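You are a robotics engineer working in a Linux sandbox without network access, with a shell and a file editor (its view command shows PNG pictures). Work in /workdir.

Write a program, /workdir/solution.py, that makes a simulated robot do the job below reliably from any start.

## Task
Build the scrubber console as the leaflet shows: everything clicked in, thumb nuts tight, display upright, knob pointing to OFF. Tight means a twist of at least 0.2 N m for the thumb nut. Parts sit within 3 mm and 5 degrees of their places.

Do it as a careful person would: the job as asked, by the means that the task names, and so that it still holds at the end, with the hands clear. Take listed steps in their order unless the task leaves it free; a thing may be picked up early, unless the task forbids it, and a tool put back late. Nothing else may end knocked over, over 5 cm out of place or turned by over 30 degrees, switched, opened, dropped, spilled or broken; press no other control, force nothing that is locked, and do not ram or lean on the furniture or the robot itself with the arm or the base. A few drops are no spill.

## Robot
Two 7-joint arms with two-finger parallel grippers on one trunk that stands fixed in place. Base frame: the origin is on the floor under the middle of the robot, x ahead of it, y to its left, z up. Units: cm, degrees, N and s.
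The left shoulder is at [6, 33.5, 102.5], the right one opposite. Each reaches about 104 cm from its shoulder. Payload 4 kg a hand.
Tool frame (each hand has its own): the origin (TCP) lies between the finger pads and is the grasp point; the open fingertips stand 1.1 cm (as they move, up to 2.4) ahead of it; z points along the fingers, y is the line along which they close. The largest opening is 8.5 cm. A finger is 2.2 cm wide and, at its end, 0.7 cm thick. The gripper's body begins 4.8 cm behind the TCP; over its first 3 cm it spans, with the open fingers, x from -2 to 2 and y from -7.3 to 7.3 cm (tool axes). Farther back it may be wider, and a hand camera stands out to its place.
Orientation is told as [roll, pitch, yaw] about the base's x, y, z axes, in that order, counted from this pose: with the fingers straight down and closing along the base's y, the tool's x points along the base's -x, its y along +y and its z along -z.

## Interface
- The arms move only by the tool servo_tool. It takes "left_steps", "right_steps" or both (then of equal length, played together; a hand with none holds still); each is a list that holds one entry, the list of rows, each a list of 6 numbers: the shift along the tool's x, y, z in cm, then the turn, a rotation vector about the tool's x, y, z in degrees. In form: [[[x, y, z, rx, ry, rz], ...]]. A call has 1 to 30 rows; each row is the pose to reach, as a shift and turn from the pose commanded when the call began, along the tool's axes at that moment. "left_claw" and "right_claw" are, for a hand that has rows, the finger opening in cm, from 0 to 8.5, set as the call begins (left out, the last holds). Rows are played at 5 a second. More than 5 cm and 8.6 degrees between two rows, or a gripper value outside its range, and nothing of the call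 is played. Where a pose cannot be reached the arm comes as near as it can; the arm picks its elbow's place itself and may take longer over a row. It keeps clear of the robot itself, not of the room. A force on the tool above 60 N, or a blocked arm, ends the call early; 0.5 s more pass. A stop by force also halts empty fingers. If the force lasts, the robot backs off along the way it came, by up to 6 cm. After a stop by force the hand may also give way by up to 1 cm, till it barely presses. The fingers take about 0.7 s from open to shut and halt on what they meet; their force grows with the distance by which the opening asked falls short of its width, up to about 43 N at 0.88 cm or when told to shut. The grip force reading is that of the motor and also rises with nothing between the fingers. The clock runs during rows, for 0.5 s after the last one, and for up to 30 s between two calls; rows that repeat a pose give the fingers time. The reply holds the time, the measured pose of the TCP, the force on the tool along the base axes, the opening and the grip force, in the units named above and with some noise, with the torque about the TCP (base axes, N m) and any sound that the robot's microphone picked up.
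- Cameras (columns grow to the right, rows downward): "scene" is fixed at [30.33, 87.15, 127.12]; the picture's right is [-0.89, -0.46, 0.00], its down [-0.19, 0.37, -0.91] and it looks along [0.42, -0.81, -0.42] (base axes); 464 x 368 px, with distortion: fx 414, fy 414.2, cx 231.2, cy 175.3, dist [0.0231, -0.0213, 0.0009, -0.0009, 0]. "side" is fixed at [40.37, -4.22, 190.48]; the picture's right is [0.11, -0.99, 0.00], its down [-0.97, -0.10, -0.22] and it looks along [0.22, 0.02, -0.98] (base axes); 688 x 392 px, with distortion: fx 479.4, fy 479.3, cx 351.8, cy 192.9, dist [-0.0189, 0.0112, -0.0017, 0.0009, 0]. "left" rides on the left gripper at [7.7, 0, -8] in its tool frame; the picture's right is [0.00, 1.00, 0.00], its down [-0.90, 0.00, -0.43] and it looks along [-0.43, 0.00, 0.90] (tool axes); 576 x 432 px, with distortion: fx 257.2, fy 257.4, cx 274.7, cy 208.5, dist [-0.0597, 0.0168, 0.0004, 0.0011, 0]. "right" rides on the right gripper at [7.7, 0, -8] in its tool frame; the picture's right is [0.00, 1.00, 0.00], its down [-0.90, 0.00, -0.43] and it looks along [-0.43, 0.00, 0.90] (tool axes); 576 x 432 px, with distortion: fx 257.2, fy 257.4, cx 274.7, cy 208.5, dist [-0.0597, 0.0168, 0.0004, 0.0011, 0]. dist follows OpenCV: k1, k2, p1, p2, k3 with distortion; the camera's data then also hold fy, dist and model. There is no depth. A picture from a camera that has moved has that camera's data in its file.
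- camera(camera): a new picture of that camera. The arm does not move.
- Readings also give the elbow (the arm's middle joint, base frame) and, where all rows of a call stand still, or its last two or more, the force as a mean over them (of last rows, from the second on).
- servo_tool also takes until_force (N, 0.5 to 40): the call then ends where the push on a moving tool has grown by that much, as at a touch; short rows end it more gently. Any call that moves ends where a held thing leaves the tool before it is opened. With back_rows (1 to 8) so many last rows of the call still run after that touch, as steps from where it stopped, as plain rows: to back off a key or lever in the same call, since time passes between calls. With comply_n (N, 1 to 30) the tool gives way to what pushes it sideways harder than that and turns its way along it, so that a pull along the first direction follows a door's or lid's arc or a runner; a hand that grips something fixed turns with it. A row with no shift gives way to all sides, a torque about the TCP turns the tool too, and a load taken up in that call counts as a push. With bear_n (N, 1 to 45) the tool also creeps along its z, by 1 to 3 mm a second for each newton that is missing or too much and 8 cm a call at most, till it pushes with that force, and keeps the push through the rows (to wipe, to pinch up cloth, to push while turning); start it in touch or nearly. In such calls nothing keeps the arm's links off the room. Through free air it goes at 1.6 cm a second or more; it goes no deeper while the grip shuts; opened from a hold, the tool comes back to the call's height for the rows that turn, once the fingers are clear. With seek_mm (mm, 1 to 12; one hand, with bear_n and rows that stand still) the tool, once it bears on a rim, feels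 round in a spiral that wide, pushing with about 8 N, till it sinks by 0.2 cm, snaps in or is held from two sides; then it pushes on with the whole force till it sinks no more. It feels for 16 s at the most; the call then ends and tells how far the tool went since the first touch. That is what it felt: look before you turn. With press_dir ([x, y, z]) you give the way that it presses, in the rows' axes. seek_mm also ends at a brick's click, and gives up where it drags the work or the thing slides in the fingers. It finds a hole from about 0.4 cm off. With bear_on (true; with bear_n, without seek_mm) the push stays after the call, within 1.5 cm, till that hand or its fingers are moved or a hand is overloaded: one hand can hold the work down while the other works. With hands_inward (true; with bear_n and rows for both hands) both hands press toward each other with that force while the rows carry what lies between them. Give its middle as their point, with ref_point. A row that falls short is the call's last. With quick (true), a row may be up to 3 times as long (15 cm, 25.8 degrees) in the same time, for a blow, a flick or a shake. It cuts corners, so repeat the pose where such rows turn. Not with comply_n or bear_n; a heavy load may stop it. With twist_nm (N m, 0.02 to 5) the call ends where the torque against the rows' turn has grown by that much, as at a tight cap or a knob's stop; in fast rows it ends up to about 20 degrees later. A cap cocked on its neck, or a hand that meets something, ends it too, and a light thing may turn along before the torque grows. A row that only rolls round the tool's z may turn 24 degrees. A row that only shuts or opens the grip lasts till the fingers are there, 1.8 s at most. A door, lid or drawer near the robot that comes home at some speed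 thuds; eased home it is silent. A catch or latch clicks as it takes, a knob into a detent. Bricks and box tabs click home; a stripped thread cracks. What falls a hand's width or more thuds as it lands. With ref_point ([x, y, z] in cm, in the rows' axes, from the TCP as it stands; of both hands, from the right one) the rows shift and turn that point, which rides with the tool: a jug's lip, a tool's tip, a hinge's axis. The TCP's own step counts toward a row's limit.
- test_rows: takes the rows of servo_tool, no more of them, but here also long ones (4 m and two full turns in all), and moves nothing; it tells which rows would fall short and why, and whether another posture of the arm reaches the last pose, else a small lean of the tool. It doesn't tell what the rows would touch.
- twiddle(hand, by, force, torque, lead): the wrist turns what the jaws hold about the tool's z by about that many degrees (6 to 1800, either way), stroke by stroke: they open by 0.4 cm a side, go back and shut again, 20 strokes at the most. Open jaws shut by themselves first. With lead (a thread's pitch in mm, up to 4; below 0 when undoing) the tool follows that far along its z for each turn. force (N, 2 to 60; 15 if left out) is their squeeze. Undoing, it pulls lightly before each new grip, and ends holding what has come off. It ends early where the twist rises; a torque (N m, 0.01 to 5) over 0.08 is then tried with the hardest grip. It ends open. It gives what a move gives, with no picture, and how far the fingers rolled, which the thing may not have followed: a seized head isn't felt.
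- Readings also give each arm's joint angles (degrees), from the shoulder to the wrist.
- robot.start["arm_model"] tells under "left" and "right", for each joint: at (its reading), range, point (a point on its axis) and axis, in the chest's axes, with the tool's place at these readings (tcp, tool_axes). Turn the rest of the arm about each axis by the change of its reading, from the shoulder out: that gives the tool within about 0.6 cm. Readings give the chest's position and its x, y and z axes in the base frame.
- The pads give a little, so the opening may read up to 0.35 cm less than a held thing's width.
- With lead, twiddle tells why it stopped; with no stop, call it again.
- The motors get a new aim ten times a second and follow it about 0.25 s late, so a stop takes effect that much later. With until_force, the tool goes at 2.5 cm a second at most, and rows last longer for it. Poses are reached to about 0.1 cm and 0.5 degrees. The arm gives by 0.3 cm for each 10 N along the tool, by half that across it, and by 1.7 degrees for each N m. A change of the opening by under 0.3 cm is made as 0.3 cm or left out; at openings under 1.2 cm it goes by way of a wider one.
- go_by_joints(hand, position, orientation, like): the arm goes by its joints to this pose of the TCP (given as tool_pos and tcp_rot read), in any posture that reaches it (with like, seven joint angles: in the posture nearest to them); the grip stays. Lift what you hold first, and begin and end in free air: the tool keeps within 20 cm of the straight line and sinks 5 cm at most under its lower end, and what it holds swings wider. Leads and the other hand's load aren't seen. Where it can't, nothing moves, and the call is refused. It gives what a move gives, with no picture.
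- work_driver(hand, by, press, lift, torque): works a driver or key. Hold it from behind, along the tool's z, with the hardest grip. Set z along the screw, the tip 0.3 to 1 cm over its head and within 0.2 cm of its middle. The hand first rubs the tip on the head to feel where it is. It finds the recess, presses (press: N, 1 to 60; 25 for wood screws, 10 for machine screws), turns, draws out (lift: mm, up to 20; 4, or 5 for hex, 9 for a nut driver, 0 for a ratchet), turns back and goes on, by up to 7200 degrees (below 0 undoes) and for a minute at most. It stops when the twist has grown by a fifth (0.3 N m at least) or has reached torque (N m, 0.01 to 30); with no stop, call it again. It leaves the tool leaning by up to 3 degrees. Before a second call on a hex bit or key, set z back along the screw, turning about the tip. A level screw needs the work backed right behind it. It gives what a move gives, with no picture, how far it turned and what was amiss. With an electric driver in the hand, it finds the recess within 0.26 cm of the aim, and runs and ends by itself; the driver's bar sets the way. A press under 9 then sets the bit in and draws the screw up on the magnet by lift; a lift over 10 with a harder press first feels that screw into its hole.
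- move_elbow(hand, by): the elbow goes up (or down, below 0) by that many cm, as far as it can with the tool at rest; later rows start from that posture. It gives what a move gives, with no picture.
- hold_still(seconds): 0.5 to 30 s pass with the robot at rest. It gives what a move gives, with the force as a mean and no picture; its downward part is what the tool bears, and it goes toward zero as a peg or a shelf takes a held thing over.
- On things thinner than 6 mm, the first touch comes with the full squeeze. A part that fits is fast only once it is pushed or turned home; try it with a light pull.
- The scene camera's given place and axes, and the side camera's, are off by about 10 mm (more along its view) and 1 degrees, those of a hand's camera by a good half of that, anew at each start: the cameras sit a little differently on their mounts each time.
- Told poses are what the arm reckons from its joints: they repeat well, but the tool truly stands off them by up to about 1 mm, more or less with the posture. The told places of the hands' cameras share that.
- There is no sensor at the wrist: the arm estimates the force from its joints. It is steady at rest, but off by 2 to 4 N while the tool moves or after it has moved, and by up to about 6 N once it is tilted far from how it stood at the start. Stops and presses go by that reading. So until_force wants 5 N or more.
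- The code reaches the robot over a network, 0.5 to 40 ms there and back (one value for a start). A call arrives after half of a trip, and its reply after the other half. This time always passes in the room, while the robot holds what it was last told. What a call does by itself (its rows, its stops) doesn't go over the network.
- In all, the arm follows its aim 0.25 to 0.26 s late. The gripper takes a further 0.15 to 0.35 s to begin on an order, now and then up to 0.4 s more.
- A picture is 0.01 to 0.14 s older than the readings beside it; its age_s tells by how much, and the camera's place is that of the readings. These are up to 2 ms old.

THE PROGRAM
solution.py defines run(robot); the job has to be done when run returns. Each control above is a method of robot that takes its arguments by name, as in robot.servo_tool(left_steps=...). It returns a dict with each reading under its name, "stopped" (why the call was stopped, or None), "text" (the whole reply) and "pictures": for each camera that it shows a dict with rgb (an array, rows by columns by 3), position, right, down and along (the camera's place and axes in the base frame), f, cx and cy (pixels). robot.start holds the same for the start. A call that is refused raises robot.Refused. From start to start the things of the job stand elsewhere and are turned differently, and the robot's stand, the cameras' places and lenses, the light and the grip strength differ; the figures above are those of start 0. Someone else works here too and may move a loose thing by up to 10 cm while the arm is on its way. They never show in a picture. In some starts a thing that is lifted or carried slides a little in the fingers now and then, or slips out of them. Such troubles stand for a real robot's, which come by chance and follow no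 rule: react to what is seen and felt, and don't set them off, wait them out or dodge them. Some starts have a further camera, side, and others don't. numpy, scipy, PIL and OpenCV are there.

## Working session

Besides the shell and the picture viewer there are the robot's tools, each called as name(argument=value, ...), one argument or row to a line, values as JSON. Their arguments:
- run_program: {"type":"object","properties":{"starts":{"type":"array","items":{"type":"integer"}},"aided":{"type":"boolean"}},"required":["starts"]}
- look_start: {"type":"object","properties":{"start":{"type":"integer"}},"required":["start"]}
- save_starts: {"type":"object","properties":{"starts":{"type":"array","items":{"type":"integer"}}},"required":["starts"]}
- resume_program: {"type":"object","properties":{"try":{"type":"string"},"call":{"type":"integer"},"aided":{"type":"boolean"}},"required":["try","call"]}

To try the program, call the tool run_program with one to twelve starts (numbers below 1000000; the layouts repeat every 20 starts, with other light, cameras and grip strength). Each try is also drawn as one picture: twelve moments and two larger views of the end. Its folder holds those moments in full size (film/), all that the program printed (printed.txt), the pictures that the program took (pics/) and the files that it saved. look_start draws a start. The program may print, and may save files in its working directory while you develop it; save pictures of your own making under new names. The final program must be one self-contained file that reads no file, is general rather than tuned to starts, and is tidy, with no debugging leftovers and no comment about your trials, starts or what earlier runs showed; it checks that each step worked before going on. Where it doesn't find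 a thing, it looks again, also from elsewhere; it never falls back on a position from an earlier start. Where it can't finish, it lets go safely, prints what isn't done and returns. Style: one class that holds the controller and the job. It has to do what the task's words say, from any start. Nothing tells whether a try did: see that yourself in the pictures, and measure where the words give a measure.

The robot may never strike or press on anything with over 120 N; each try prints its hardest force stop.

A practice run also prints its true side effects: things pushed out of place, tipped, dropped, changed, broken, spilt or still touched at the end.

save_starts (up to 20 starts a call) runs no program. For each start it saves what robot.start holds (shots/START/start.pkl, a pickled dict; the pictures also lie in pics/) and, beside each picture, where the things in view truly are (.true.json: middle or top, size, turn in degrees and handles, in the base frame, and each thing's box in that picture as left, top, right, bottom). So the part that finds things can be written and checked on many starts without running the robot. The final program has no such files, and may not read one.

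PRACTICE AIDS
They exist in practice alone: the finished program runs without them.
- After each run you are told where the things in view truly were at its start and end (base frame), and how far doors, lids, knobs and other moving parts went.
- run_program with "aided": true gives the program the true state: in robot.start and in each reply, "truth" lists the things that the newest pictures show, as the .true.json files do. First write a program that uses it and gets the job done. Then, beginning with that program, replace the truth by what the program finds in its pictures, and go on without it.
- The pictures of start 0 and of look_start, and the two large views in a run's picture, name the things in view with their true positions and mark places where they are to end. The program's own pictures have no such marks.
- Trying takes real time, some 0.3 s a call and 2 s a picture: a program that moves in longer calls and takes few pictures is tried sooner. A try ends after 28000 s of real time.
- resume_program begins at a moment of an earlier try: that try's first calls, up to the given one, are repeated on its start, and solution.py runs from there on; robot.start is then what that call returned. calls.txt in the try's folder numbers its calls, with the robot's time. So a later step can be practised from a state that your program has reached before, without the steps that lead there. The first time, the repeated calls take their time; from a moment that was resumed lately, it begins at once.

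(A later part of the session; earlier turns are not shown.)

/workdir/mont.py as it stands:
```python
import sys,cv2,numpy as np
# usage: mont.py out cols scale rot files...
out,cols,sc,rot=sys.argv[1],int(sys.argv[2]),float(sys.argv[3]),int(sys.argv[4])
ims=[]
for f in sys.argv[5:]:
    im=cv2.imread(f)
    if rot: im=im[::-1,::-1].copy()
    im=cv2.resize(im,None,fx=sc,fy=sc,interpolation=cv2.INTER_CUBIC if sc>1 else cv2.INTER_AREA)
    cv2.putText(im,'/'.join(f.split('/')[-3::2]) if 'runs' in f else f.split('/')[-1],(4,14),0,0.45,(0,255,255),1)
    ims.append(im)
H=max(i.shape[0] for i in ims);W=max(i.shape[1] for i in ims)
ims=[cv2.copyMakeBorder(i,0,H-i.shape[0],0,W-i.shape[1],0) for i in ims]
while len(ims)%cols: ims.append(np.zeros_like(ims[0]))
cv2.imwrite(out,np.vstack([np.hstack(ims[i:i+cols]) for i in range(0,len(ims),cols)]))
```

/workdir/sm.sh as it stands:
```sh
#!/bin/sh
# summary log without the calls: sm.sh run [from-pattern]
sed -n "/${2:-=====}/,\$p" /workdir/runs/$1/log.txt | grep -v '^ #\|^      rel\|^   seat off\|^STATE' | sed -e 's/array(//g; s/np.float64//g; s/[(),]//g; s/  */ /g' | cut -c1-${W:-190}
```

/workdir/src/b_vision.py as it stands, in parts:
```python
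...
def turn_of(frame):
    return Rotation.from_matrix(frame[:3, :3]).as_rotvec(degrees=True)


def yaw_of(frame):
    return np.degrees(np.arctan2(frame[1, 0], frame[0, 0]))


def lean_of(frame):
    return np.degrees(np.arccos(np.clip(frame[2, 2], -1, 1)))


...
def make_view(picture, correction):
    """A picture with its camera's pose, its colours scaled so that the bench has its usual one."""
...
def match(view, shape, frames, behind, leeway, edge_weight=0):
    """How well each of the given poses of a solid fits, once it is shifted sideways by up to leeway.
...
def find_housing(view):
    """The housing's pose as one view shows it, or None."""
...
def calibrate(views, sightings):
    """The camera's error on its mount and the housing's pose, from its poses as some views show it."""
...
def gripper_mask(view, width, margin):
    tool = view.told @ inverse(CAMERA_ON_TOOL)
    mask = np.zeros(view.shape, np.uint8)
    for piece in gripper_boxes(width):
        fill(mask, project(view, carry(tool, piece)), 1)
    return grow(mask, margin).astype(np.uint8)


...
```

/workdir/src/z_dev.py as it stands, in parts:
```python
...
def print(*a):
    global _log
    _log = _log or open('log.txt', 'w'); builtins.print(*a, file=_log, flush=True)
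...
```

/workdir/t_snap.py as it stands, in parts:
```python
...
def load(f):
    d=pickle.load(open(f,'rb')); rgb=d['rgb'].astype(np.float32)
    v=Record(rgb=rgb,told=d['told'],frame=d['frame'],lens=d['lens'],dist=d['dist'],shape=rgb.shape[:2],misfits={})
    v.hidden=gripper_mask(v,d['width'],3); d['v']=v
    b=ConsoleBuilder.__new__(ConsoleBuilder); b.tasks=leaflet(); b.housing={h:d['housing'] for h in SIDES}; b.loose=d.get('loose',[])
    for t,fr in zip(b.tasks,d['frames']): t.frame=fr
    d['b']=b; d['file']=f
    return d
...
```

run_program(
  starts=[20,21,22,23,24,25,27,28,29,30,31,32],
  aided=true,
)

```text
start 20: the program ran to its end; ended at 1706 s after 735 calls; force stops 0; side effects: none; picture: runs/029_start20/film.png
truly, at the start (base frame, cm): relay board middle [84.4, -31.6, 75.2], turned -108.0 degrees; console fascia middle [77.4, 34.1, 75.0], turned -108.0 degrees; plug-in relay middle [58.2, 11.8, 75.3], turned -110.0 degrees; plug-in relay middle [62.4, 19.4, 75.3], turned -74.0 degrees; cartridge fuse middle [61.6, 34.6, 75.2], turned -82.0 degrees; cartridge fuse middle [56.6, 32.0, 75.2], turned -100.0 degrees; cartridge fuse middle [56.9, 23.7, 75.2], turned -105.0 degrees; thumb nut middle [67.5, -18.5, 74.7], turned -119.0 degrees; thumb nut middle [54.8, -24.8, 74.7], turned -101.0 degrees; push button middle [60.7, -29.9, 75.2], turned -128.0 degrees; push button middle [61.4, -23.1, 75.2], turned -99.0 degrees; push button middle [71.8, -38.3, 75.2], turned -51.0 degrees; signal lens middle [62.5, -16.1, 75.3], turned -98.0 degrees; signal lens middle [53.9, -7.2, 75.3], turned -64.0 degrees; stop button middle [70.8, -29.5, 76.0], turned -82.0 degrees; hour display middle [57.0, 1.8, 75.0], turned -76.0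 degrees
truly, at the end (base frame, cm): relay board middle [76.0, -0.1, 77.1], turned -90.0 degrees; console fascia middle [77.4, 34.1, 75.0], turned -108.0 degrees; plug-in relay middle [72.1, 10.6, 76.6], turned 157.0 degrees; plug-in relay middle [62.4, 19.4, 75.3], turned -74.0 degrees; cartridge fuse middle [61.6, 34.6, 75.2], turned -82.0 degrees; cartridge fuse middle [56.6, 32.0, 75.2], turned -100.0 degrees; cartridge fuse middle [56.9, 23.7, 75.2], turned -105.0 degrees; thumb nut middle [67.5, -18.5, 74.7], turned -119.0 degrees; thumb nut middle [54.8, -24.8, 74.7], turned -101.0 degrees; push button middle [60.7, -29.9, 75.2], turned -128.0 degrees; push button middle [61.4, -23.1, 75.2], turned -99.0 degrees; push button middle [71.8, -38.3, 75.2], turned -51.0 degrees; signal lens middle [62.5, -16.1, 75.3], turned -98.0 degrees; signal lens middle [53.9, -7.2, 75.3], turned -64.0 degrees; stop button middle [70.8, -29.5, 76.0], turned -82.0 degrees; hour display middle [57.0, 1.8, 75.0], turned -76.0 degrees

start 21: the program ran to its end; ended at 1159 s after 624 calls; force stops 0; side effects: wj co button blue on the floor; picture: runs/029_start21/film.png
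truly, at the start (base frame, cm): relay board middle [84.8, -27.1, 75.2], turned -82.0 degrees; console fascia middle [78.6, 34.2, 75.0], turned -112.0 degrees; plug-in relay middle [60.0, 12.4, 75.3], turned -81.0 degrees; plug-in relay middle [59.7, 18.3, 75.3], turned -96.0 degrees; cartridge fuse middle [56.7, 27.0, 75.2], turned -74.0 degrees; cartridge fuse middle [61.2, 41.9, 75.2], turned -92.0 degrees; cartridge fuse middle [55.6, 22.6, 75.2], turned -83.0 degrees; thumb nut middle [74.0, -28.7, 74.7], turned -85.0 degrees; thumb nut middle [73.7, -21.1, 74.7], turned -102.0 degrees; push button middle [54.4, -28.2, 75.2], turned -121.0 degrees; push button middle [64.1, -25.5, 75.2], turned -107.0 degrees; push button middle [57.9, -38.0, 75.2], turned -65.0 degrees; signal lens middle [55.0, -13.8, 75.3], turned -65.0 degrees; signal lens middle [62.3, -18.6, 75.3], turned -99.0 degrees; stop button middle [66.2, -37.1, 76.0], turned -94.0 degrees; hour display middle [56.7, 3.2, 75.0], turned -112.0 degrees
truly, at the end (base frame, cm): relay board middle [75.9, 0.0, 77.1], turned -90.0 degrees; console fascia middle [75.9, 0.0, 81.0], turned -90.0 degrees; plug-in relay middle [78.0, 5.4, 77.7], turned -90.0 degrees; plug-in relay middle [73.8, 5.4, 77.7], turned -90.0 degrees; cartridge fuse middle [79.1, -5.0, 77.6], turned -90.0 degrees; cartridge fuse middle [76.0, -5.0, 77.6], turned -90.0 degrees; cartridge fuse middle [72.9, -5.0, 77.6], turned 91.0 degrees; thumb nut middle [76.8, -11.3, 81.9], turned -148.0 degrees; thumb nut middle [76.8, 11.3, 81.9], turned -83.0 degrees; push button middle [71.4, 9.2, 80.6], turned -101.0 degrees; push button middle [31.1, 79.2, 1.5], turned 26.0 degrees; push button middle [71.4, -4.6, 80.6], turned -45.0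 degrees; signal lens middle [81.3, 8.0, 80.7], turned -15.0 degrees; signal lens middle [81.3, -8.0, 80.7], turned -90.0 degrees; stop button middle [75.1, 0.0, 81.8], turned -65.0 degrees; hour display middle [80.9, 0.0, 80.6], turned -90.0 degrees

start 22: the program ran to its end; ended at 1062 s after 582 calls; force stops 0; side effects: none; picture: runs/029_start22/film.png
truly, at the start (base frame, cm): relay board middle [88.0, -31.3, 75.2], turned -65.0 degrees; console fascia middle [72.8, 35.7, 75.0], turned -91.0 degrees; plug-in relay middle [59.2, 14.0, 75.3], turned -102.0 degrees; plug-in relay middle [54.0, 8.4, 75.3], turned -91.0 degrees; cartridge fuse middle [54.7, 25.7, 75.2], turned -95.0 degrees; cartridge fuse middle [55.3, 30.3, 75.2], turned -64.0 degrees; cartridge fuse middle [55.4, 20.6, 75.2], turned -61.0 degrees; thumb nut middle [75.3, -24.6, 74.7], turned -92.0 degrees; thumb nut middle [65.2, -28.2, 74.7], turned -61.0 degrees; push button middle [54.7, -23.8, 75.2], turned -124.0 degrees; push button middle [63.0, -22.9, 75.2], turned -58.0 degrees; push button middle [60.9, -37.0, 75.2], turned -66.0 degrees; signal lens middle [55.9, -14.8, 75.3], turned -111.0 degrees; signal lens middle [63.4, -10.8, 75.3], turned -98.0 degrees; stop button middle [74.6, -39.5, 76.0], turned -70.0 degrees; hour display middle [60.3, 1.6, 75.0], turned -68.0 degrees
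truly, at the end (base frame, cm): relay board middle [76.0, 0.1, 77.1], turned -90.0 degrees; console fascia middle [75.9, 0.0, 81.0], turned -90.0 degrees; plug-in relay middle [78.1, 5.5, 77.7], turned -90.0 degrees; plug-in relay middle [73.9, 5.5, 77.7], turned -91.0 degrees; cartridge fuse middle [79.1, -4.9, 77.6], turned -90.0 degrees; cartridge fuse middle [76.0, -4.9, 77.6], turned -90.0 degrees; cartridge fuse middle [72.9, -4.9, 77.6], turned -91.0 degrees; thumb nut middle [76.8, 11.3, 81.9], turned -73.0 degrees; thumb nut middle [76.8, -11.3, 81.9], turned -51.0 degrees; push button middle [71.4, 9.2, 80.6], turned -53.0 degrees; push button middle [71.4, 4.6, 80.6], turned -42.0 degrees; push button middle [71.4, -4.6, 80.6], turned -46.0 degrees; signal lens middle [81.3, 8.0, 80.7], turned -92.0 degrees; signal lens middle [81.3, -8.0, 80.7], turned 149.0 degrees; stop button middle [75.1, 0.0, 81.8], turned -28.0 degrees; hour display middle [80.9, 0.0, 80.6], turned -90.0 degrees

start 23: the program ran to its end; ended at 1329 s after 679 calls; force stops 0; side effects: none; picture: runs/029_start23/film.png
truly, at the start (base frame, cm): relay board middle [82.8, -29.7, 75.2], turned -79.0 degrees; console fascia middle [80.9, 33.8, 75.0], turned -103.0 degrees; plug-in relay middle [60.2, 11.2, 75.3], turned -96.0 degrees; plug-in relay middle [62.0, 18.6, 75.3], turned -96.0 degrees; cartridge fuse middle [63.1, 30.7, 75.2], turned -100.0 degrees; cartridge fuse middle [65.5, 44.5, 75.2], turned -122.0 degrees; cartridge fuse middle [55.6, 26.9, 75.2], turned -55.0 degrees; thumb nut middle [65.7, -22.2, 74.7], turned -56.0 degrees; thumb nut middle [67.0, -30.0, 74.7], turned -68.0 degrees; push button middle [54.2, -21.8, 75.2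], turned -68.0 degrees; push button middle [53.4, -14.6, 75.2], turned -84.0 degrees; push button middle [60.6, -35.6, 75.2], turned -121.0 degrees; signal lens middle [60.0, -17.0, 75.3], turned -64.0 degrees; signal lens middle [52.7, -2.9, 75.3], turned -87.0 degrees; stop button middle [70.4, -42.4, 76.0], turned -109.0 degrees; hour display middle [60.2, -0.4, 75.0], turned -92.0 degrees
truly, at the end (base frame, cm): relay board middle [75.9, 0.0, 77.1], turned -90.0 degrees; console fascia middle [75.9, -0.1, 81.0], turned -90.0 degrees; plug-in relay middle [73.8, 5.4, 77.7], turned -90.0 degrees; plug-in relay middle [78.0, 5.4, 77.7], turned -90.0 degrees; cartridge fuse middle [79.0, -5.0, 77.6], turned -90.0 degrees; cartridge fuse middle [75.9, -5.0, 77.6], turned -90.0 degrees; cartridge fuse middle [72.8, -5.0, 77.6], turned -90.0 degrees; thumb nut middle [76.8, 11.3, 81.9], turned -36.0 degrees; thumb nut middle [76.7, -11.3, 81.9], turned -48.0 degrees; push button middle [71.4, 9.1, 80.6], turned -29.0 degrees; push button middle [71.4, 4.5, 80.6], turned -74.0 degrees; push button middle [71.4, -4.7, 80.6], turned 169.0 degrees; signal lens middle [81.3, 7.9, 80.7], turned -59.0 degrees; signal lens middle [81.3, -8.1, 80.7], turned -104.0 degrees; stop button middle [75.1, -0.1, 81.8], turned -70.0 degrees; hour display middle [80.9, -0.1, 80.6], turned -90.0 degrees

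start 24: the program ran to its end; ended at 1138 s after 610 calls; force stops 0; side effects: none; picture: runs/029_start24/film.png
truly, at the start (base frame, cm): relay board middle [84.0, -29.9, 75.2], turned -75.0 degrees; console fascia middle [75.3, 36.1, 75.0], turned -92.0 degrees; plug-in relay middle [59.0, 12.3, 75.3], turned -106.0 degrees; plug-in relay middle [57.9, 18.2, 75.3], turned -105.0 degrees; cartridge fuse middle [56.0, 27.4, 75.2], turned -103.0 degrees; cartridge fuse middle [55.4, 31.5, 75.2], turned -49.0 degrees; cartridge fuse middle [60.2, 30.8, 75.2], turned -93.0 degrees; thumb nut middle [66.0, -19.1, 74.7], turned -58.0 degrees; thumb nut middle [67.7, -27.8, 74.7], turned -82.0 degrees; push button middle [60.9, -30.8, 75.2], turned -96.0 degrees; push button middle [63.1, -25.0, 75.2], turned -92.0 degrees; push button middle [71.2, -33.6, 75.2], turned -100.0 degrees; signal lens middle [55.0, -15.5, 75.3], turned -117.0 degrees; signal lens middle [56.5, -4.4, 75.3], turned -89.0 degrees; stop button middle [68.5, -41.6, 76.0], turned -78.0 degrees; hour display middle [57.3, 3.4, 75.0], turned -58.0 degrees
truly, at the end (base frame, cm): relay board middle [75.9, 0.0, 77.1], turned -90.0 degrees; console fascia middle [75.9, -0.1, 81.0], turned -90.0 degrees; plug-in relay middle [73.8, 5.4, 77.7], turned 90.0 degrees; plug-in relay middle [78.0, 5.4, 77.7], turned -90.0 degrees; cartridge fuse middle [79.0, -5.0, 77.6], turned -90.0 degrees; cartridge fuse middle [75.9, -5.0, 77.6], turned -90.0 degrees; cartridge fuse middle [72.8, -5.0, 77.6], turned -90.0 degrees; thumb nut middle [76.7, -11.3, 81.9], turned -151.0 degrees; thumb nut middle [76.8, 11.3, 81.9], turned -62.0 degrees; push button middle [71.4, 9.1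, 80.6], turned -46.0 degrees; push button middle [71.4, 4.5, 80.6], turned -61.0 degrees; push button middle [71.4, -4.7, 80.6], turned -81.0 degrees; signal lens middle [81.3, 8.0, 80.7], turned -86.0 degrees; signal lens middle [50.7, -14.8, 75.1], turned -128.0 degrees; stop button middle [75.1, -0.1, 81.8], turned 10.0 degrees; hour display middle [80.9, 0.0, 80.6], turned -90.0 degrees

start 25: the program ran to its end; ended at 1000 s after 533 calls; force stops 0; side effects: none; picture: runs/029_start25/film.png
truly, at the start (base frame, cm): relay board middle [82.1, -33.7, 75.2], turned -110.0 degrees; console fascia middle [76.9, 32.4, 75.0], turned -104.0 degrees; plug-in relay middle [60.7, 13.0, 75.3], turned -79.0 degrees; plug-in relay middle [55.6, 18.2, 75.3], turned -100.0 degrees; cartridge fuse middle [61.9, 34.6, 75.2], turned -100.0 degrees; cartridge fuse middle [62.9, 30.4, 75.2], turned -91.0 degrees; cartridge fuse middle [61.5, 24.7, 75.2], turned -122.0 degrees; thumb nut middle [69.3, -19.2, 74.7], turned -110.0 degrees; thumb nut middle [71.4, -25.1, 74.7], turned -80.0 degrees; push button middle [55.0, -25.7, 75.2], turned -86.0 degrees; push button middle [61.3, -26.1, 75.2], turned -58.0 degrees; push button middle [54.5, -33.8, 75.2], turned -123.0 degrees; signal lens middle [56.6, -16.1, 75.3], turned -85.0 degrees; signal lens middle [59.6, -7.6, 75.3], turned -114.0 degrees; stop button middle [69.2, -38.5, 76.0], turned -58.0 degrees; hour display middle [57.5, 1.3, 75.0], turned -95.0 degrees
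truly, at the end (base frame, cm): relay board middle [75.9, 0.1, 77.1], turned -90.0 degrees; console fascia middle [75.9, 0.1, 81.0], turned -90.0 degrees; plug-in relay middle [73.8, 5.5, 77.7], turned -90.0 degrees; plug-in relay middle [78.0, 5.5, 77.7], turned -90.0 degrees; cartridge fuse middle [79.0, -5.0, 77.6], turned 90.0 degrees; cartridge fuse middle [75.9, -4.9, 77.6], turned -90.0 degrees; cartridge fuse middle [72.8, -4.9, 77.6], turned -90.0 degrees; thumb nut middle [76.8, 11.3, 81.9], turned -91.0 degrees; thumb nut middle [76.8, -11.3, 81.9], turned -86.0 degrees; push button middle [71.4, 9.3, 80.6], turned 149.0 degrees; push button middle [71.4, 4.7, 80.6], turned -38.0 degrees; push button middle [71.4, -4.5, 80.6], turned -103.0 degrees; signal lens middle [81.3, 8.1, 80.7], turned -110.0 degrees; signal lens middle [81.3, -7.9, 80.7], turned -124.0 degrees; stop button middle [75.1, 0.1, 81.8], turned -28.0 degrees; hour display middle [61.7, 0.2, 75.0], turned -53.0 degrees

start 27: the program ran to its end; ended at 1116 s after 518 calls; force stops 0; side effects: none; picture: runs/029_start27/film.png
truly, at the start (base frame, cm): relay board middle [82.9, -29.4, 75.2], turned -102.0 degrees; console fascia middle [74.9, 33.1, 75.0], turned -86.0 degrees; plug-in relay middle [60.2, 10.3, 75.3], turned -97.0 degrees; plug-in relay middle [61.9, 20.7, 75.3], turned -95.0 degrees; cartridge fuse middle [62.1, 29.9, 75.2], turned -96.0 degrees; cartridge fuse middle [53.5, 35.6, 75.2], turned -81.0 degrees; cartridge fuse middle [55.3, 18.1, 75.2], turned -90.0 degrees; thumb nut middle [72.9, -27.5, 74.7], turned -87.0 degrees; thumb nut middle [67.4, -18.9, 74.7], turned -100.0 degrees; push button middle [66.2, -30.4, 75.2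], turned -89.0 degrees; push button middle [60.8, -27.7, 75.2], turned -115.0 degrees; push button middle [63.6, -36.7, 75.2], turned -54.0 degrees; signal lens middle [55.6, -8.3, 75.3], turned -88.0 degrees; signal lens middle [61.8, -1.1, 75.3], turned -108.0 degrees; stop button middle [70.8, -40.1, 76.0], turned -118.0 degrees; hour display middle [56.4, 1.6, 75.0], turned -94.0 degrees
truly, at the end (base frame, cm): relay board middle [75.9, 0.0, 77.1], turned -90.0 degrees; console fascia middle [75.9, 0.0, 81.0], turned -90.0 degrees; plug-in relay middle [78.0, 5.4, 77.7], turned -91.0 degrees; plug-in relay middle [73.8, 5.4, 77.7], turned -90.0 degrees; cartridge fuse middle [79.0, -5.0, 77.6], turned -90.0 degrees; cartridge fuse middle [75.9, -5.0, 77.6], turned -90.0 degrees; cartridge fuse middle [72.8, -5.0, 77.6], turned -90.0 degrees; thumb nut middle [76.8, 11.3, 81.3], turned -93.0 degrees; thumb nut middle [76.8, -11.3, 81.3], turned -173.0 degrees; push button middle [71.4, 9.2, 80.6], turned -49.0 degrees; push button middle [71.4, 4.6, 80.6], turned -94.0 degrees; push button middle [71.4, -4.6, 80.6], turned -35.0 degrees; signal lens middle [81.3, 8.0, 80.7], turned -67.0 degrees; signal lens middle [81.3, -8.0, 80.7], turned -118.0 degrees; stop button middle [75.1, 0.0, 81.8], turned -78.0 degrees; hour display middle [80.9, 0.0, 80.6], turned -90.0 degrees

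start 28: the program ran to its end; ended at 1072 s after 514 calls; force stops 0; side effects: none; picture: runs/029_start28/film.png
truly, at the start (base frame, cm): relay board middle [81.3, -31.8, 75.2], turned -104.0 degrees; console fascia middle [79.0, 34.5, 75.0], turned -71.0 degrees; plug-in relay middle [59.9, 13.4, 75.3], turned -85.0 degrees; plug-in relay middle [54.5, 14.7, 75.3], turned -86.0 degrees; cartridge fuse middle [59.9, 32.6, 75.2], turned -56.0 degrees; cartridge fuse middle [64.1, 29.2, 75.2], turned -106.0 degrees; cartridge fuse middle [64.2, 22.8, 75.2], turned -56.0 degrees; thumb nut middle [65.8, -19.9, 74.7], turned -98.0 degrees; thumb nut middle [65.5, -30.9, 74.7], turned -69.0 degrees; push button middle [54.8, -19.0, 75.2], turned -118.0 degrees; push button middle [60.3, -29.3, 75.2], turned -65.0 degrees; push button middle [58.6, -36.4, 75.2], turned -74.0 degrees; signal lens middle [70.2, -20.8, 75.3], turned -75.0 degrees; signal lens middle [57.0, -8.8, 75.3], turned -85.0 degrees; stop button middle [68.4, -39.8, 76.0], turned -63.0 degrees; hour display middle [59.8, 2.8, 75.0], turned -104.0 degrees
truly, at the end (base frame, cm): relay board middle [76.0, 0.0, 77.1], turned -90.0 degrees; console fascia middle [76.0, 0.1, 81.0], turned -90.0 degrees; plug-in relay middle [73.9, 5.4, 77.7], turned -90.0 degrees; plug-in relay middle [78.1, 5.4, 77.7], turned -89.0 degrees; cartridge fuse middle [76.0, -5.0, 77.6], turned -90.0 degrees; cartridge fuse middle [72.9, -5.0, 77.6], turned -89.0 degrees; thumb nut middle [76.8, -11.3, 81.3], turned -99.0 degrees; thumb nut middle [76.8, 11.3, 81.3], turned -68.0 degrees; push button middle [71.5, 9.3, 80.6], turned -98.0 degrees; push button middle [71.5, 4.7, 80.6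], turned -35.0 degrees; push button middle [71.6, -4.5, 80.6], turned -55.0 degrees; signal lens middle [81.4, 8.1, 80.7], turned -54.0 degrees; signal lens middle [81.5, -7.9, 80.7], turned -96.0 degrees; stop button middle [75.2, 0.1, 81.8], turned -23.0 degrees; hour display middle [81.0, 0.1, 80.6], turned -90.0 degrees; water knob middle [71.6, -9.1, 81.7], turned -90.0 degrees

start 29: the program ran to its end; ended at 1195 s after 563 calls; force stops 0; side effects: none; picture: runs/029_start29/film.png
truly, at the start (base frame, cm): relay board middle [80.1, -31.9, 75.2], turned -114.0 degrees; console fascia middle [74.5, 31.2, 75.0], turned -83.0 degrees; plug-in relay middle [55.5, 10.9, 75.3], turned -49.0 degrees; plug-in relay middle [60.6, 20.9, 75.3], turned -91.0 degrees; cartridge fuse middle [53.2, 24.3, 75.2], turned -62.0 degrees; cartridge fuse middle [54.7, 36.6, 75.2], turned -74.0 degrees; cartridge fuse middle [58.4, 27.4, 75.2], turned -99.0 degrees; thumb nut middle [65.0, -26.0, 74.7], turned -104.0 degrees; thumb nut middle [67.3, -33.1, 74.7], turned -100.0 degrees; push button middle [55.0, -24.9, 75.2], turned -83.0 degrees; push button middle [53.6, -19.6, 75.2], turned -98.0 degrees; push button middle [60.4, -35.5, 75.2], turned -84.0 degrees; signal lens middle [69.2, -18.6, 75.3], turned -97.0 degrees; signal lens middle [61.7, -17.6, 75.3], turned -83.0 degrees; stop button middle [66.5, -42.4, 76.0], turned -103.0 degrees; hour display middle [60.1, -1.1, 75.0], turned -56.0 degrees
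truly, at the end (base frame, cm): relay board middle [75.9, -0.1, 77.1], turned -90.0 degrees; console fascia middle [75.9, 0.0, 81.0], turned -90.0 degrees; plug-in relay middle [78.0, 5.3, 77.7], turned -90.0 degrees; plug-in relay middle [73.8, 5.3, 77.7], turned 90.0 degrees; cartridge fuse middle [79.0, -5.1, 77.6], turned -90.0 degrees; cartridge fuse middle [75.9, -5.1, 77.6], turned -90.0 degrees; cartridge fuse middle [72.8, -5.1, 77.6], turned -90.0 degrees; thumb nut middle [76.7, -11.4, 81.3], turned -127.0 degrees; thumb nut middle [76.8, 11.2, 81.4], turned 37.0 degrees; push button middle [71.4, 9.2, 80.6], turned -53.0 degrees; push button middle [71.4, 4.6, 80.6], turned -89.0 degrees; push button middle [71.4, -4.6, 80.6], turned -64.0 degrees; signal lens middle [81.3, 8.0, 80.7], turned -76.0 degrees; signal lens middle [81.3, -8.0, 80.7], turned -83.0 degrees; stop button middle [75.1, 0.0, 81.8], turned -63.0 degrees; hour display middle [80.9, 0.0, 80.6], turned -90.0 degrees

start 30: the program ran to its end; ended at 1158 s after 551 calls; force stops 0; side effects: none; picture: runs/029_start30/film.png
truly, at the start (base frame, cm): relay board middle [82.2, -34.4, 75.2], turned -73.0 degrees; console fascia middle [74.6, 34.8, 75.0], turned -81.0 degrees; plug-in relay middle [54.6, 8.2, 75.3], turned -86.0 degrees; plug-in relay middle [62.0, 10.8, 75.3], turned -113.0 degrees; cartridge fuse middle [54.6, 32.0, 75.2], turned -87.0 degrees; cartridge fuse middle [54.9, 39.1, 75.2], turned -123.0 degrees; cartridge fuse middle [58.0, 23.8, 75.2], turned -76.0 degrees; thumb nut middle [77.5, -20.2, 74.7], turned -67.0 degrees; thumb nut middle [65.8, -23.6, 74.7], turned -99.0 degrees; push button middle [55.3, -29.4, 75.2],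 turned -94.0 degrees; push button middle [59.9, -23.9, 75.2], turned -82.0 degrees; push button middle [58.3, -36.5, 75.2], turned -98.0 degrees; signal lens middle [58.9, -18.6, 75.3], turned -120.0 degrees; signal lens middle [59.1, -11.9, 75.3], turned -84.0 degrees; stop button middle [68.4, -36.8, 76.0], turned -97.0 degrees; hour display middle [60.1, -0.4, 75.0], turned -89.0 degrees
truly, at the end (base frame, cm): relay board middle [75.9, -0.1, 77.1], turned -90.0 degrees; console fascia middle [75.9, 0.0, 81.0], turned -90.0 degrees; plug-in relay middle [73.8, 5.3, 77.7], turned -90.0 degrees; plug-in relay middle [78.0, 5.3, 77.7], turned -90.0 degrees; cartridge fuse middle [79.0, -5.1, 77.6], turned -90.0 degrees; cartridge fuse middle [75.9, -5.1, 77.6], turned -90.0 degrees; cartridge fuse middle [72.8, -5.1, 77.6], turned -90.0 degrees; thumb nut middle [76.7, -11.4, 81.3], turned -90.0 degrees; thumb nut middle [76.8, 11.2, 81.3], turned -101.0 degrees; push button middle [71.4, 9.2, 80.6], turned -54.0 degrees; push button middle [71.4, 4.6, 80.6], turned -62.0 degrees; push button middle [71.4, -4.6, 80.6], turned -79.0 degrees; signal lens middle [81.3, 8.0, 80.7], turned -100.0 degrees; signal lens middle [81.3, -8.0, 80.7], turned -81.0 degrees; stop button middle [75.1, 0.0, 81.8], turned -67.0 degrees; hour display middle [80.9, 0.0, 80.6], turned -90.0 degrees

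start 31: the program ran to its end; ended at 1092 s after 523 calls; force stops 0; side effects: none; picture: runs/029_start31/film.png
truly, at the start (base frame, cm): relay board middle [85.8, -29.0, 75.2], turned -81.0 degrees; console fascia middle [80.2, 35.8, 75.0], turned -111.0 degrees; plug-in relay middle [61.2, 8.8, 75.3], turned -106.0 degrees; plug-in relay middle [56.0, 14.1, 75.3], turned -71.0 degrees; cartridge fuse middle [56.3, 26.2, 75.2], turned -70.0 degrees; cartridge fuse middle [64.0, 33.9, 75.2], turned -80.0 degrees; cartridge fuse middle [64.4, 20.9, 75.2], turned -89.0 degrees; thumb nut middle [74.4, -22.3, 74.7], turned -67.0 degrees; thumb nut middle [69.8, -29.3, 74.7], turned -115.0 degrees; push button middle [53.7, -25.8, 75.2], turned -89.0 degrees; push button middle [54.9, -17.3, 75.2], turned -52.0 degrees; push button middle [73.9, -41.5, 75.2], turned -55.0 degrees; signal lens middle [67.2, -22.3, 75.3], turned -74.0 degrees; signal lens middle [61.1, -17.4, 75.3], turned -60.0 degrees; stop button middle [74.7, -34.9, 76.0], turned -99.0 degrees; hour display middle [55.9, -3.2, 75.0], turned -93.0 degrees
truly, at the end (base frame, cm): relay board middle [75.9, -0.1, 77.1], turned -90.0 degrees; console fascia middle [75.9, 0.0, 81.0], turned -90.0 degrees; plug-in relay middle [73.8, 5.3, 77.7], turned -90.0 degrees; plug-in relay middle [78.0, 5.3, 77.7], turned -91.0 degrees; cartridge fuse middle [79.0, -5.1, 77.6], turned -90.0 degrees; cartridge fuse middle [75.9, -5.1, 77.6], turned -90.0 degrees; cartridge fuse middle [72.8, -5.1, 77.6], turned -90.0 degrees; thumb nut middle [76.7, -11.4, 81.3], turned -66.0 degrees; thumb nut middle [76.8, 11.2, 81.4], turned 129.0 degrees; push button middle [71.4, 9.2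, 80.6], turned -59.0 degrees; push button middle [71.4, 4.6, 80.6], turned -43.0 degrees; push button middle [71.4, -4.6, 80.6], turned -26.0 degrees; signal lens middle [81.3, 8.0, 80.7], turned -54.0 degrees; signal lens middle [81.3, -8.0, 80.7], turned -60.0 degrees; stop button middle [75.1, 0.0, 81.8], turned -70.0 degrees; hour display middle [80.9, 0.0, 80.6], turned -90.0 degrees

start 32: the program crashed; ended at 65 s after 33 calls; force stops 0; side effects: none; picture: runs/029_start32/film.png
truly, at the start (base frame, cm): relay board middle [89.2, -32.7, 75.2], turned -83.0 degrees; console fascia middle [79.4, 35.2, 75.0], turned -107.0 degrees; plug-in relay middle [56.5, 12.1, 75.3], turned -92.0 degrees; plug-in relay middle [59.3, 18.8, 75.3], turned -105.0 degrees; cartridge fuse middle [57.8, 31.9, 75.2], turned -63.0 degrees; cartridge fuse middle [63.4, 36.3, 75.2], turned -76.0 degrees; cartridge fuse middle [65.6, 25.3, 75.2], turned -90.0 degrees; thumb nut middle [76.6, -19.9, 74.7], turned -87.0 degrees; thumb nut middle [75.3, -28.6, 74.7], turned -118.0 degrees; push button middle [58.0, -31.1, 75.2], turned -66.0 degrees; push button middle [67.5, -22.3, 75.2], turned -100.0 degrees; push button middle [68.8, -28.7, 75.2], turned -72.0 degrees; signal lens middle [56.1, -18.0, 75.3], turned -108.0 degrees; signal lens middle [62.1, -10.5, 75.3], turned -109.0 degrees; stop button middle [70.0, -41.6, 76.0], turned -80.0 degrees; hour display middle [59.6, 0.2, 75.0], turned -53.0 degrees
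truly, at the end (base frame, cm): relay board middle [89.2, -32.7, 75.2], turned -83.0 degrees; console fascia middle [79.4, 35.2, 75.0], turned -107.0 degrees; plug-in relay middle [56.5, 12.1, 75.3], turned -92.0 degrees; plug-in relay middle [59.3, 18.8, 75.3], turned -105.0 degrees; cartridge fuse middle [57.8, 31.9, 75.2], turned -63.0 degrees; cartridge fuse middle [63.4, 36.3, 75.2], turned -76.0 degrees; cartridge fuse middle [65.6, 25.3, 75.2], turned -90.0 degrees; thumb nut middle [76.6, -19.9, 74.7], turned -87.0 degrees; thumb nut middle [75.3, -28.6, 74.7], turned -118.0 degrees; push button middle [58.0, -31.1, 75.2], turned -66.0 degrees; push button middle [67.5, -22.3, 75.2], turned -100.0 degrees; push button middle [68.8, -28.7, 75.2], turned -72.0 degrees; signal lens middle [56.1, -18.0, 75.3], turned -108.0 degrees; signal lens middle [62.1, -10.5, 75.3], turned -109.0 degrees; stop button middle [70.0, -41.6, 76.0], turned -80.0 degrees; hour display middle [59.6, 0.2, 75.0], turned -53.0 degrees
Traceback (most recent call last):
  File "solution.py", line 1599, in run
    b.prepare(); b.save()
    ~~~~~~~~~^^
  File "solution.py", line 1441, in prepare
    self.find_bearings(hand)
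    ~~~~~~~~~~~~~~~~~~^^^^^^
  File "solution.py", line 918, in find_bearings
    raise Setback('the housing is not found')
<run_path>.Setback: the housing is not found
```

```bash
cd /workdir; for s in 20 21 22 23 24 25 27 28 29 30 31; do echo "--- $s"; ./sm.sh 029_start$s | grep -E "^The |^Not|DROPPED|ABORT|FAILED|UNWIND|TIMEOUT|SLID|SHORT" | sed -e 's/DROPPED \(.*\) from.* at/D \1/' | grep -v "dropped on purpose" | cut -c1-110 | uniq -c | head -24; done
```

```text
--- 20
      1 D relay [72.12 7.33 81.17]
      1 The relay: it is not where it was seen.
      1 TIMEOUT
--- 21
      1 D relay [65.39 13.14 81.17]
      1 D yellow fuse [69.46 0.48 81.17]
      1 UNWIND left [-51.3 39.9 -40.2 133.9 -34.4 -20.8 60.7]
      1 D nut [ 75.21 -21.83 77.21]
      1 The nut: it has slipped out of the fingers.
      1 UNWIND right [-36.0 40.0 -15.4 128.4 -10.6 -28.0 18.6]
      1 D orange lens [71.42 -0.16 82.97]
      1 D blue button [68.65 -7.48 83.12]
      1 ABORT it is not found
      1 FAILED blue button
      1 D knob [ 68.23 -21.1 79.25]
--- 22
      1 D board [ 82.07 -15.82 82.76]
      1 UNWIND left [63.6 39.4 50.9 140.4 39.4 -23.8 -68.9]
      1 D green fuse [63.43 14.64 77.48]
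      1 D nut [ 75.93 -12.14 82.78]
      1 sight nut mid [76.79 11.11 82.58] yaw -50.1 lean 0.2 moved [-0.01 -0.01 -0.22] share 0.61 true [[76.8 11.3 82.
      1 D purple lens [70.6 -9.84 81.99]
      1 The display: the left hand was stopped on its way: out of reach.
      1 D green button [62.28 -9.27 77.21]
      1 D stop button [ 74.76 -25.09 77.2 ]
--- 23
      1 sight board mid [76.04 -0.01 79.52] yaw -89.3 lean 0.1 moved [ 0.02 0.03 -0.41] share 0.85 true [[76.0 0.0 79.
      1 D relay [69.89 7.95 81.17]
      1 UNWIND right [22.7 34.0 33.6 139.6 41.0 -28.9 -42.1]
      1 sight relay mid [74.02 5.32 79.87] yaw -89.6 lean 0.3 moved [-0. -0. -0.29] share 0.42 true [[74.0 5.3 80.0] -
      1 sight relay mid [73.96 5.29 78.65] yaw -89.6 lean 0.3 moved [ 0. 0. -0.37] share 0.50 true [[73.9 5.3 79.2] -9
      1 D yellow fuse [63.53 11.86 79.31]
      1 UNWIND right [-14.1 31.3 -4.8 137.5 8.8 -20.1 1.4]
      1 D fascia [79.64 25.87 82.78]
      1 D orange lens [71.85 -2.94 82.87]
      1 D white button [ 66.74 -18.15 78.09]
      1 UNWIND right [40.2 39.3 39.8 127.4 53.9 -20.7 -71.1]
      1 UNWIND right [36.6 34.3 37.5 142.0 33.7 -27.4 -44.8]
      1 D knob [ 67.68 -36.2 79.25]
--- 24
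      1 The relay: the fingers did not get hold of it.
      1 D relay [66.53 8.86 81.17]
      1 UNWIND left [6.3 32.2 -13.1 136.2 -39.3 -24.2 25.4]
      1 UNWIND left [-35.0 36.3 -32.9 137.1 -30.2 -24.3 44.5]
      1 D red fuse [63.63 16.84 77.7 ]
      1 UNWIND left [24.6 70.4 -35.4 36.7 -123.7 -60.6 126.5]
      1 D nut [ 69.99 -16.21 81.76]
      1 UNWIND right [17.6 32.7 20.9 139.2 23.5 -24.5 -27.8]
      1 D purple lens [64.73 -5.58 81.78]
      1 ABORT it is out of reach
      1 FAILED purple lens
      1 D blue button [70.32 0.75 82.89]
      1 D stop button [ 73.13 -12.44 83.52]
--- 25
      1 D board [ 79.46 -18.97 82.76]
      1 sight relay mid [73.95 5.48 78.43] yaw -90.1 lean 0.2 moved [ 0. -0. -0.47] share 0.64 true [[73.9 5.5 78.9] -
      1 D green fuse [70.13 15.95 80.65]
      1 UNWIND left [-44.5 39.3 -41.3 136.0 -38.6 -25.3 57.7]
      1 UNWIND left [-4.8 31.1 -3.5 138.5 -1.7 -21.6 3.9]
      1 D fascia [76.33 8.21 82.78]
      1 D orange lens [64.08 -9. 80.05]
      1 D display [64.48 0.92 81.18]
      1 ABORT it is out of reach
      1 FAILED display
      1 D green button [67.39 0.5 82.25]
--- 27
      1 The board: it has slipped out of the fingers.
      1 sight yellow fuse mid [72.91 -4.94 79.58] yaw -90.3 lean 0.2 moved [-0. -0. -0.32] share 0.82 true [[72.9 -5.0
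      1 sight nut mid [76.78 11.26 82.65] yaw -59.4 lean 0.3 moved [-0.01 -0.01 -0.22] share 0.59 true [[76.8 11.3 82.
--- 28
      1 sight relay mid [73.97 5.5 79.39] yaw -89.8 lean 0.0 moved [ 0.01 0. -0.7 ] share 0.35 true [[74.0 5.5 80.1] -
      1 sight relay mid [73.75 5.5 78.2 ] yaw -89.9 lean 0.1 moved [ 0.01 0. -0.64] share 0.33 true [[73.7 5.5 79.6] -
--- 29
      1 The relay: it has slipped out of the fingers.
      1 The relay: the fingers did not get hold of it.
      1 UNWIND left [25.1 66.6 -31.2 40.5 -135.7 -64.9 129.9]
      1 sight display mid [81.07 0.04 82.89] yaw -90.1 lean 8.9 moved [ 0.04 -0.01 -0.39] share 0.94 true [[81.0 0.0 8
--- 30
      1 The relay: the fingers did not get hold of it.
      1 The knob: it has slipped out of the fingers.
--- 31
      1 sight relay mid [78.05 5.43 78.46] yaw -90.2 lean 0.1 moved [ 0.01 -0. -0.46] share 0.50 true [[78.1 5.4 79.0]
      1 sight yellow fuse mid [72.81 -5.06 79.65] yaw -90.2 lean 0.1 moved [ 0. 0.01 -0.34] share 0.88 true [[72.9 -5.
      1 sight nut mid [76.64 11.32 82.46] yaw -60.1 lean 0.1 moved [-0.01 0.01 -0.24] share 0.58 true [[76.8 11.3 82.7
      1 The nut: the fingers did not get hold of it.
```

```bash
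cd /workdir; cat > t_slid.py <<'E'
import re,glob,sys,numpy as np
for f in sorted(glob.glob(sys.argv[1])):
    for l in open(f):
        m=re.match(r"sight (.*?) mid \[(.*?)\] yaw (\S+) lean (\S+) moved \[(.*?)\] share (\S+) true (\[.*\])",l)
        if not m: continue
        t=eval(m.group(7))
        if not t: continue
        mid=np.array(m.group(2).split(),float); mv=np.array(m.group(5).split(),float); e=mid-t[0][0]
        if abs(e[2])>0.2 or mv[2]<-0.15 or np.hypot(*e[:2])>0.3 or abs(t[0][2]-float(m.group(4)))>3: print(f[9:16],m.group(1),'z%.0f'%mid[2],'err',e.round(2),'moved',mv,'lean',m.group(4),t[0][2],'share',m.group(6))
E
python t_slid.py 'runs/029_*/log.txt' | cut -c1-140; tail -5 runs/029_start32/log.txt | cut -c1-150; ls runs/029_start32/pics
```

```text
start22 nut z83 err [-0.01 -0.19 -0.22] moved [-0.01 -0.01 -0.22] lean 0.2 0 share 0.61
start23 board z80 err [ 0.04 -0.01  0.02] moved [ 0.02  0.03 -0.41] lean 0.1 1 share 0.85
start23 relay z80 err [ 0.02  0.02 -0.13] moved [-0.   -0.   -0.29] lean 0.3 3 share 0.42
start23 relay z79 err [ 0.06 -0.01 -0.55] moved [ 0.    0.   -0.37] lean 0.3 3 share 0.50
start25 relay z78 err [ 0.05 -0.02 -0.47] moved [ 0.   -0.   -0.47] lean 0.2 0 share 0.64
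start27 yellow fuse z80 err [ 0.01  0.06 -0.02] moved [-0.   -0.   -0.32] lean 0.2 0 share 0.82
start27 green fuse z80 err [ 0.04 -0.01  0.24] moved [ 0.01  0.04 -0.  ] lean 0.1 0 share 0.80
start27 green fuse z79 err [0.06 0.05 0.22] moved [ 0.01 -0.   -0.  ] lean 0.1 0 share 0.87
start27 nut z83 err [-0.02 -0.04 -0.15] moved [-0.01 -0.01 -0.22] lean 0.3 1 share 0.59
start28 relay z79 err [-0.03  0.   -0.71] moved [ 0.01  0.   -0.7 ] lean 0.0 0 share 0.35
start28 relay z78 err [ 0.05  0.   -1.4 ] moved [ 0.01  0.   -0.64] lean 0.1 0 share 0.33
start28 purple lens z83 err [ 0.06 -0.08 -0.01] moved [-0.06  0.01  0.  ] lean 0.4 4 share 0.94
start28 purple lens z82 err [ 0.11  0.   -0.06] moved [ 0.01 -0.02 -0.  ] lean 0.4 5 share 0.88
start29 display z83 err [ 0.07  0.04 -0.01] moved [ 0.04 -0.01 -0.39] lean 8.9 9 share 0.94
start30 purple lens z82 err [ 0.03 -0.01  0.21] moved [ 0.03 -0.01 -0.  ] lean 0.0 2 share 0.73
start31 relay z78 err [-0.05  0.03 -0.54] moved [ 0.01 -0.   -0.46] lean 0.1 0 share 0.50
start31 yellow fuse z80 err [-0.09  0.04 -0.05] moved [ 0.    0.01 -0.34] lean 0.1 0 share 0.88
start31 fascia z83 err [-0.14  0.01 -0.2 ] moved [-0.01  0.01 -0.02] lean 0.2 0 share 0.85
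start31 nut z82 err [-0.16  0.02 -0.24] moved [-0.01  0.01 -0.24] lean 0.1 0 share 0.58
start31 orange lens z83 err [-0.05  0.    0.21] moved [-0.06 -0.04 -0.  ] lean 0.2 0 share 0.56
 #24 52.5 r 14r {'claw': 8.5} -> [66.2, -2.87, 92.92] F[-1.6, -0.1, -0.9] M[-0.01, -0.47, 0.26] w8.52 
 #26 55.6 r 10r {'claw': 8.5} -> [72.71, -8.52, 89.61] F[-0.8, 0.1, -0.5] M[0.13, -0.1, 0.11] w8.52 
 #28 58.0 r 8r {'claw': 8.5} -> [68.47, -8.03, 97.43] F[0.4, -0.2, -0.8] M[0.09, 0.11, 0.11] w8.52 
 #30 60.8 r 10r {'claw': 8.5} -> [72.73, 2.88, 93.08] F[2.4, 0.3, -0.6] M[0.01, -0.02, 0.33] w8.52 
 #32 64.5 r 13r {'claw': 8.5} -> [65.45, 0.92, 99.22] F[0.6, 0.5, -0.6] M[0.15, -0.05, 0.27] w8.52 
000_left.json
000_left.png
000_right.json
000_right.png
000_scene.json
000_scene.png
000_side.json
000_side.png
008_left.json
008_left.png
011_left.json
011_left.png
013_left.json
013_left.png
016_left.json
016_left.png
018_left.json
018_left.png
021_left.json
021_left.png
023_left.json
023_left.png
027_right.json
027_right.png
030_right.json
030_right.png
032_right.json
032_right.png
035_right.json
035_right.png
037_right.json
037_right.png
040_right.json
040_right.png
042_right.json
042_right.png
```

```bash
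cd /workdir; cat > t_cal2.py <<'E'
from t_snap import *
import json
def pic(f):
    j=json.load(open(f[:-4]+'.json')); j['rgb']=cv2.imread(f)[:,:,::-1]; return j
def cal(run,hand,n=7,show=True):
    fs=sorted(glob.glob(f'runs/{run}/pics/*_{hand}.png'))[1:n+1]; views=[];ss=[]
    for f in fs:
        v=make_view(pic(f),np.eye(4)); v.hidden=gripper_mask(v,8.5,16); s=find_housing(v)
        if show: print(f[-14:], None if s is None else (s[:3,3],yaw_of(s),lean_of(s)))
        if s is not None: views.append(v); ss.append(s)
        if len(views)>=4:
            m,h,share=calibrate(views,ss); print(run,hand,len(views),'share %.2f'%share,m[:3,3],turn_of(m),h[:3,3],'%.2f'%yaw_of(h))
    return views,ss
if __name__=='__main__':
    cal('029_start32','left',4); cal('029_start32','right')
E
python t_cal2.py; python mont.py v/m.png 4 0.6 0 runs/029_start32/pics/0[2-4]*_right.png
```

```text
s/008_left.png (array([75.55,  0.11, 74.17]), np.float64(-89.67112409006442), np.float64(0.2743612366573981))
s/011_left.png (array([76.08,  0.44, 74.18]), np.float64(-89.69943263946907), np.float64(0.19709376365885822))
s/013_left.png (array([75.64,  0.31, 74.03]), np.float64(-89.71710908534793), np.float64(0.17453203186439867))
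s/016_left.png (array([75.82,  0.35, 74.3 ]), np.float64(-89.59116044637277), np.float64(0.2784367187195706))
029_start32 left 4 share 0.95 [ 0.33 -0.43  0.12] [-0.04 -0.29  0.39] [75.99 -0.02 74.06] -90.08
/027_right.png None
/030_right.png None
/032_right.png (array([75.1 , -0.51, 75.5 ]), np.float64(-89.54510791973978), np.float64(0.20483968151574145))
/035_right.png None
/037_right.png (array([75.47, -0.14, 75.67]), np.float64(-89.50797173811095), np.float64(0.14535072959309853))
/040_right.png None
/042_right.png (array([75.41,  0.05, 75.68]), np.float64(-89.43782456426968), np.float64(0.11590142317487583))
```

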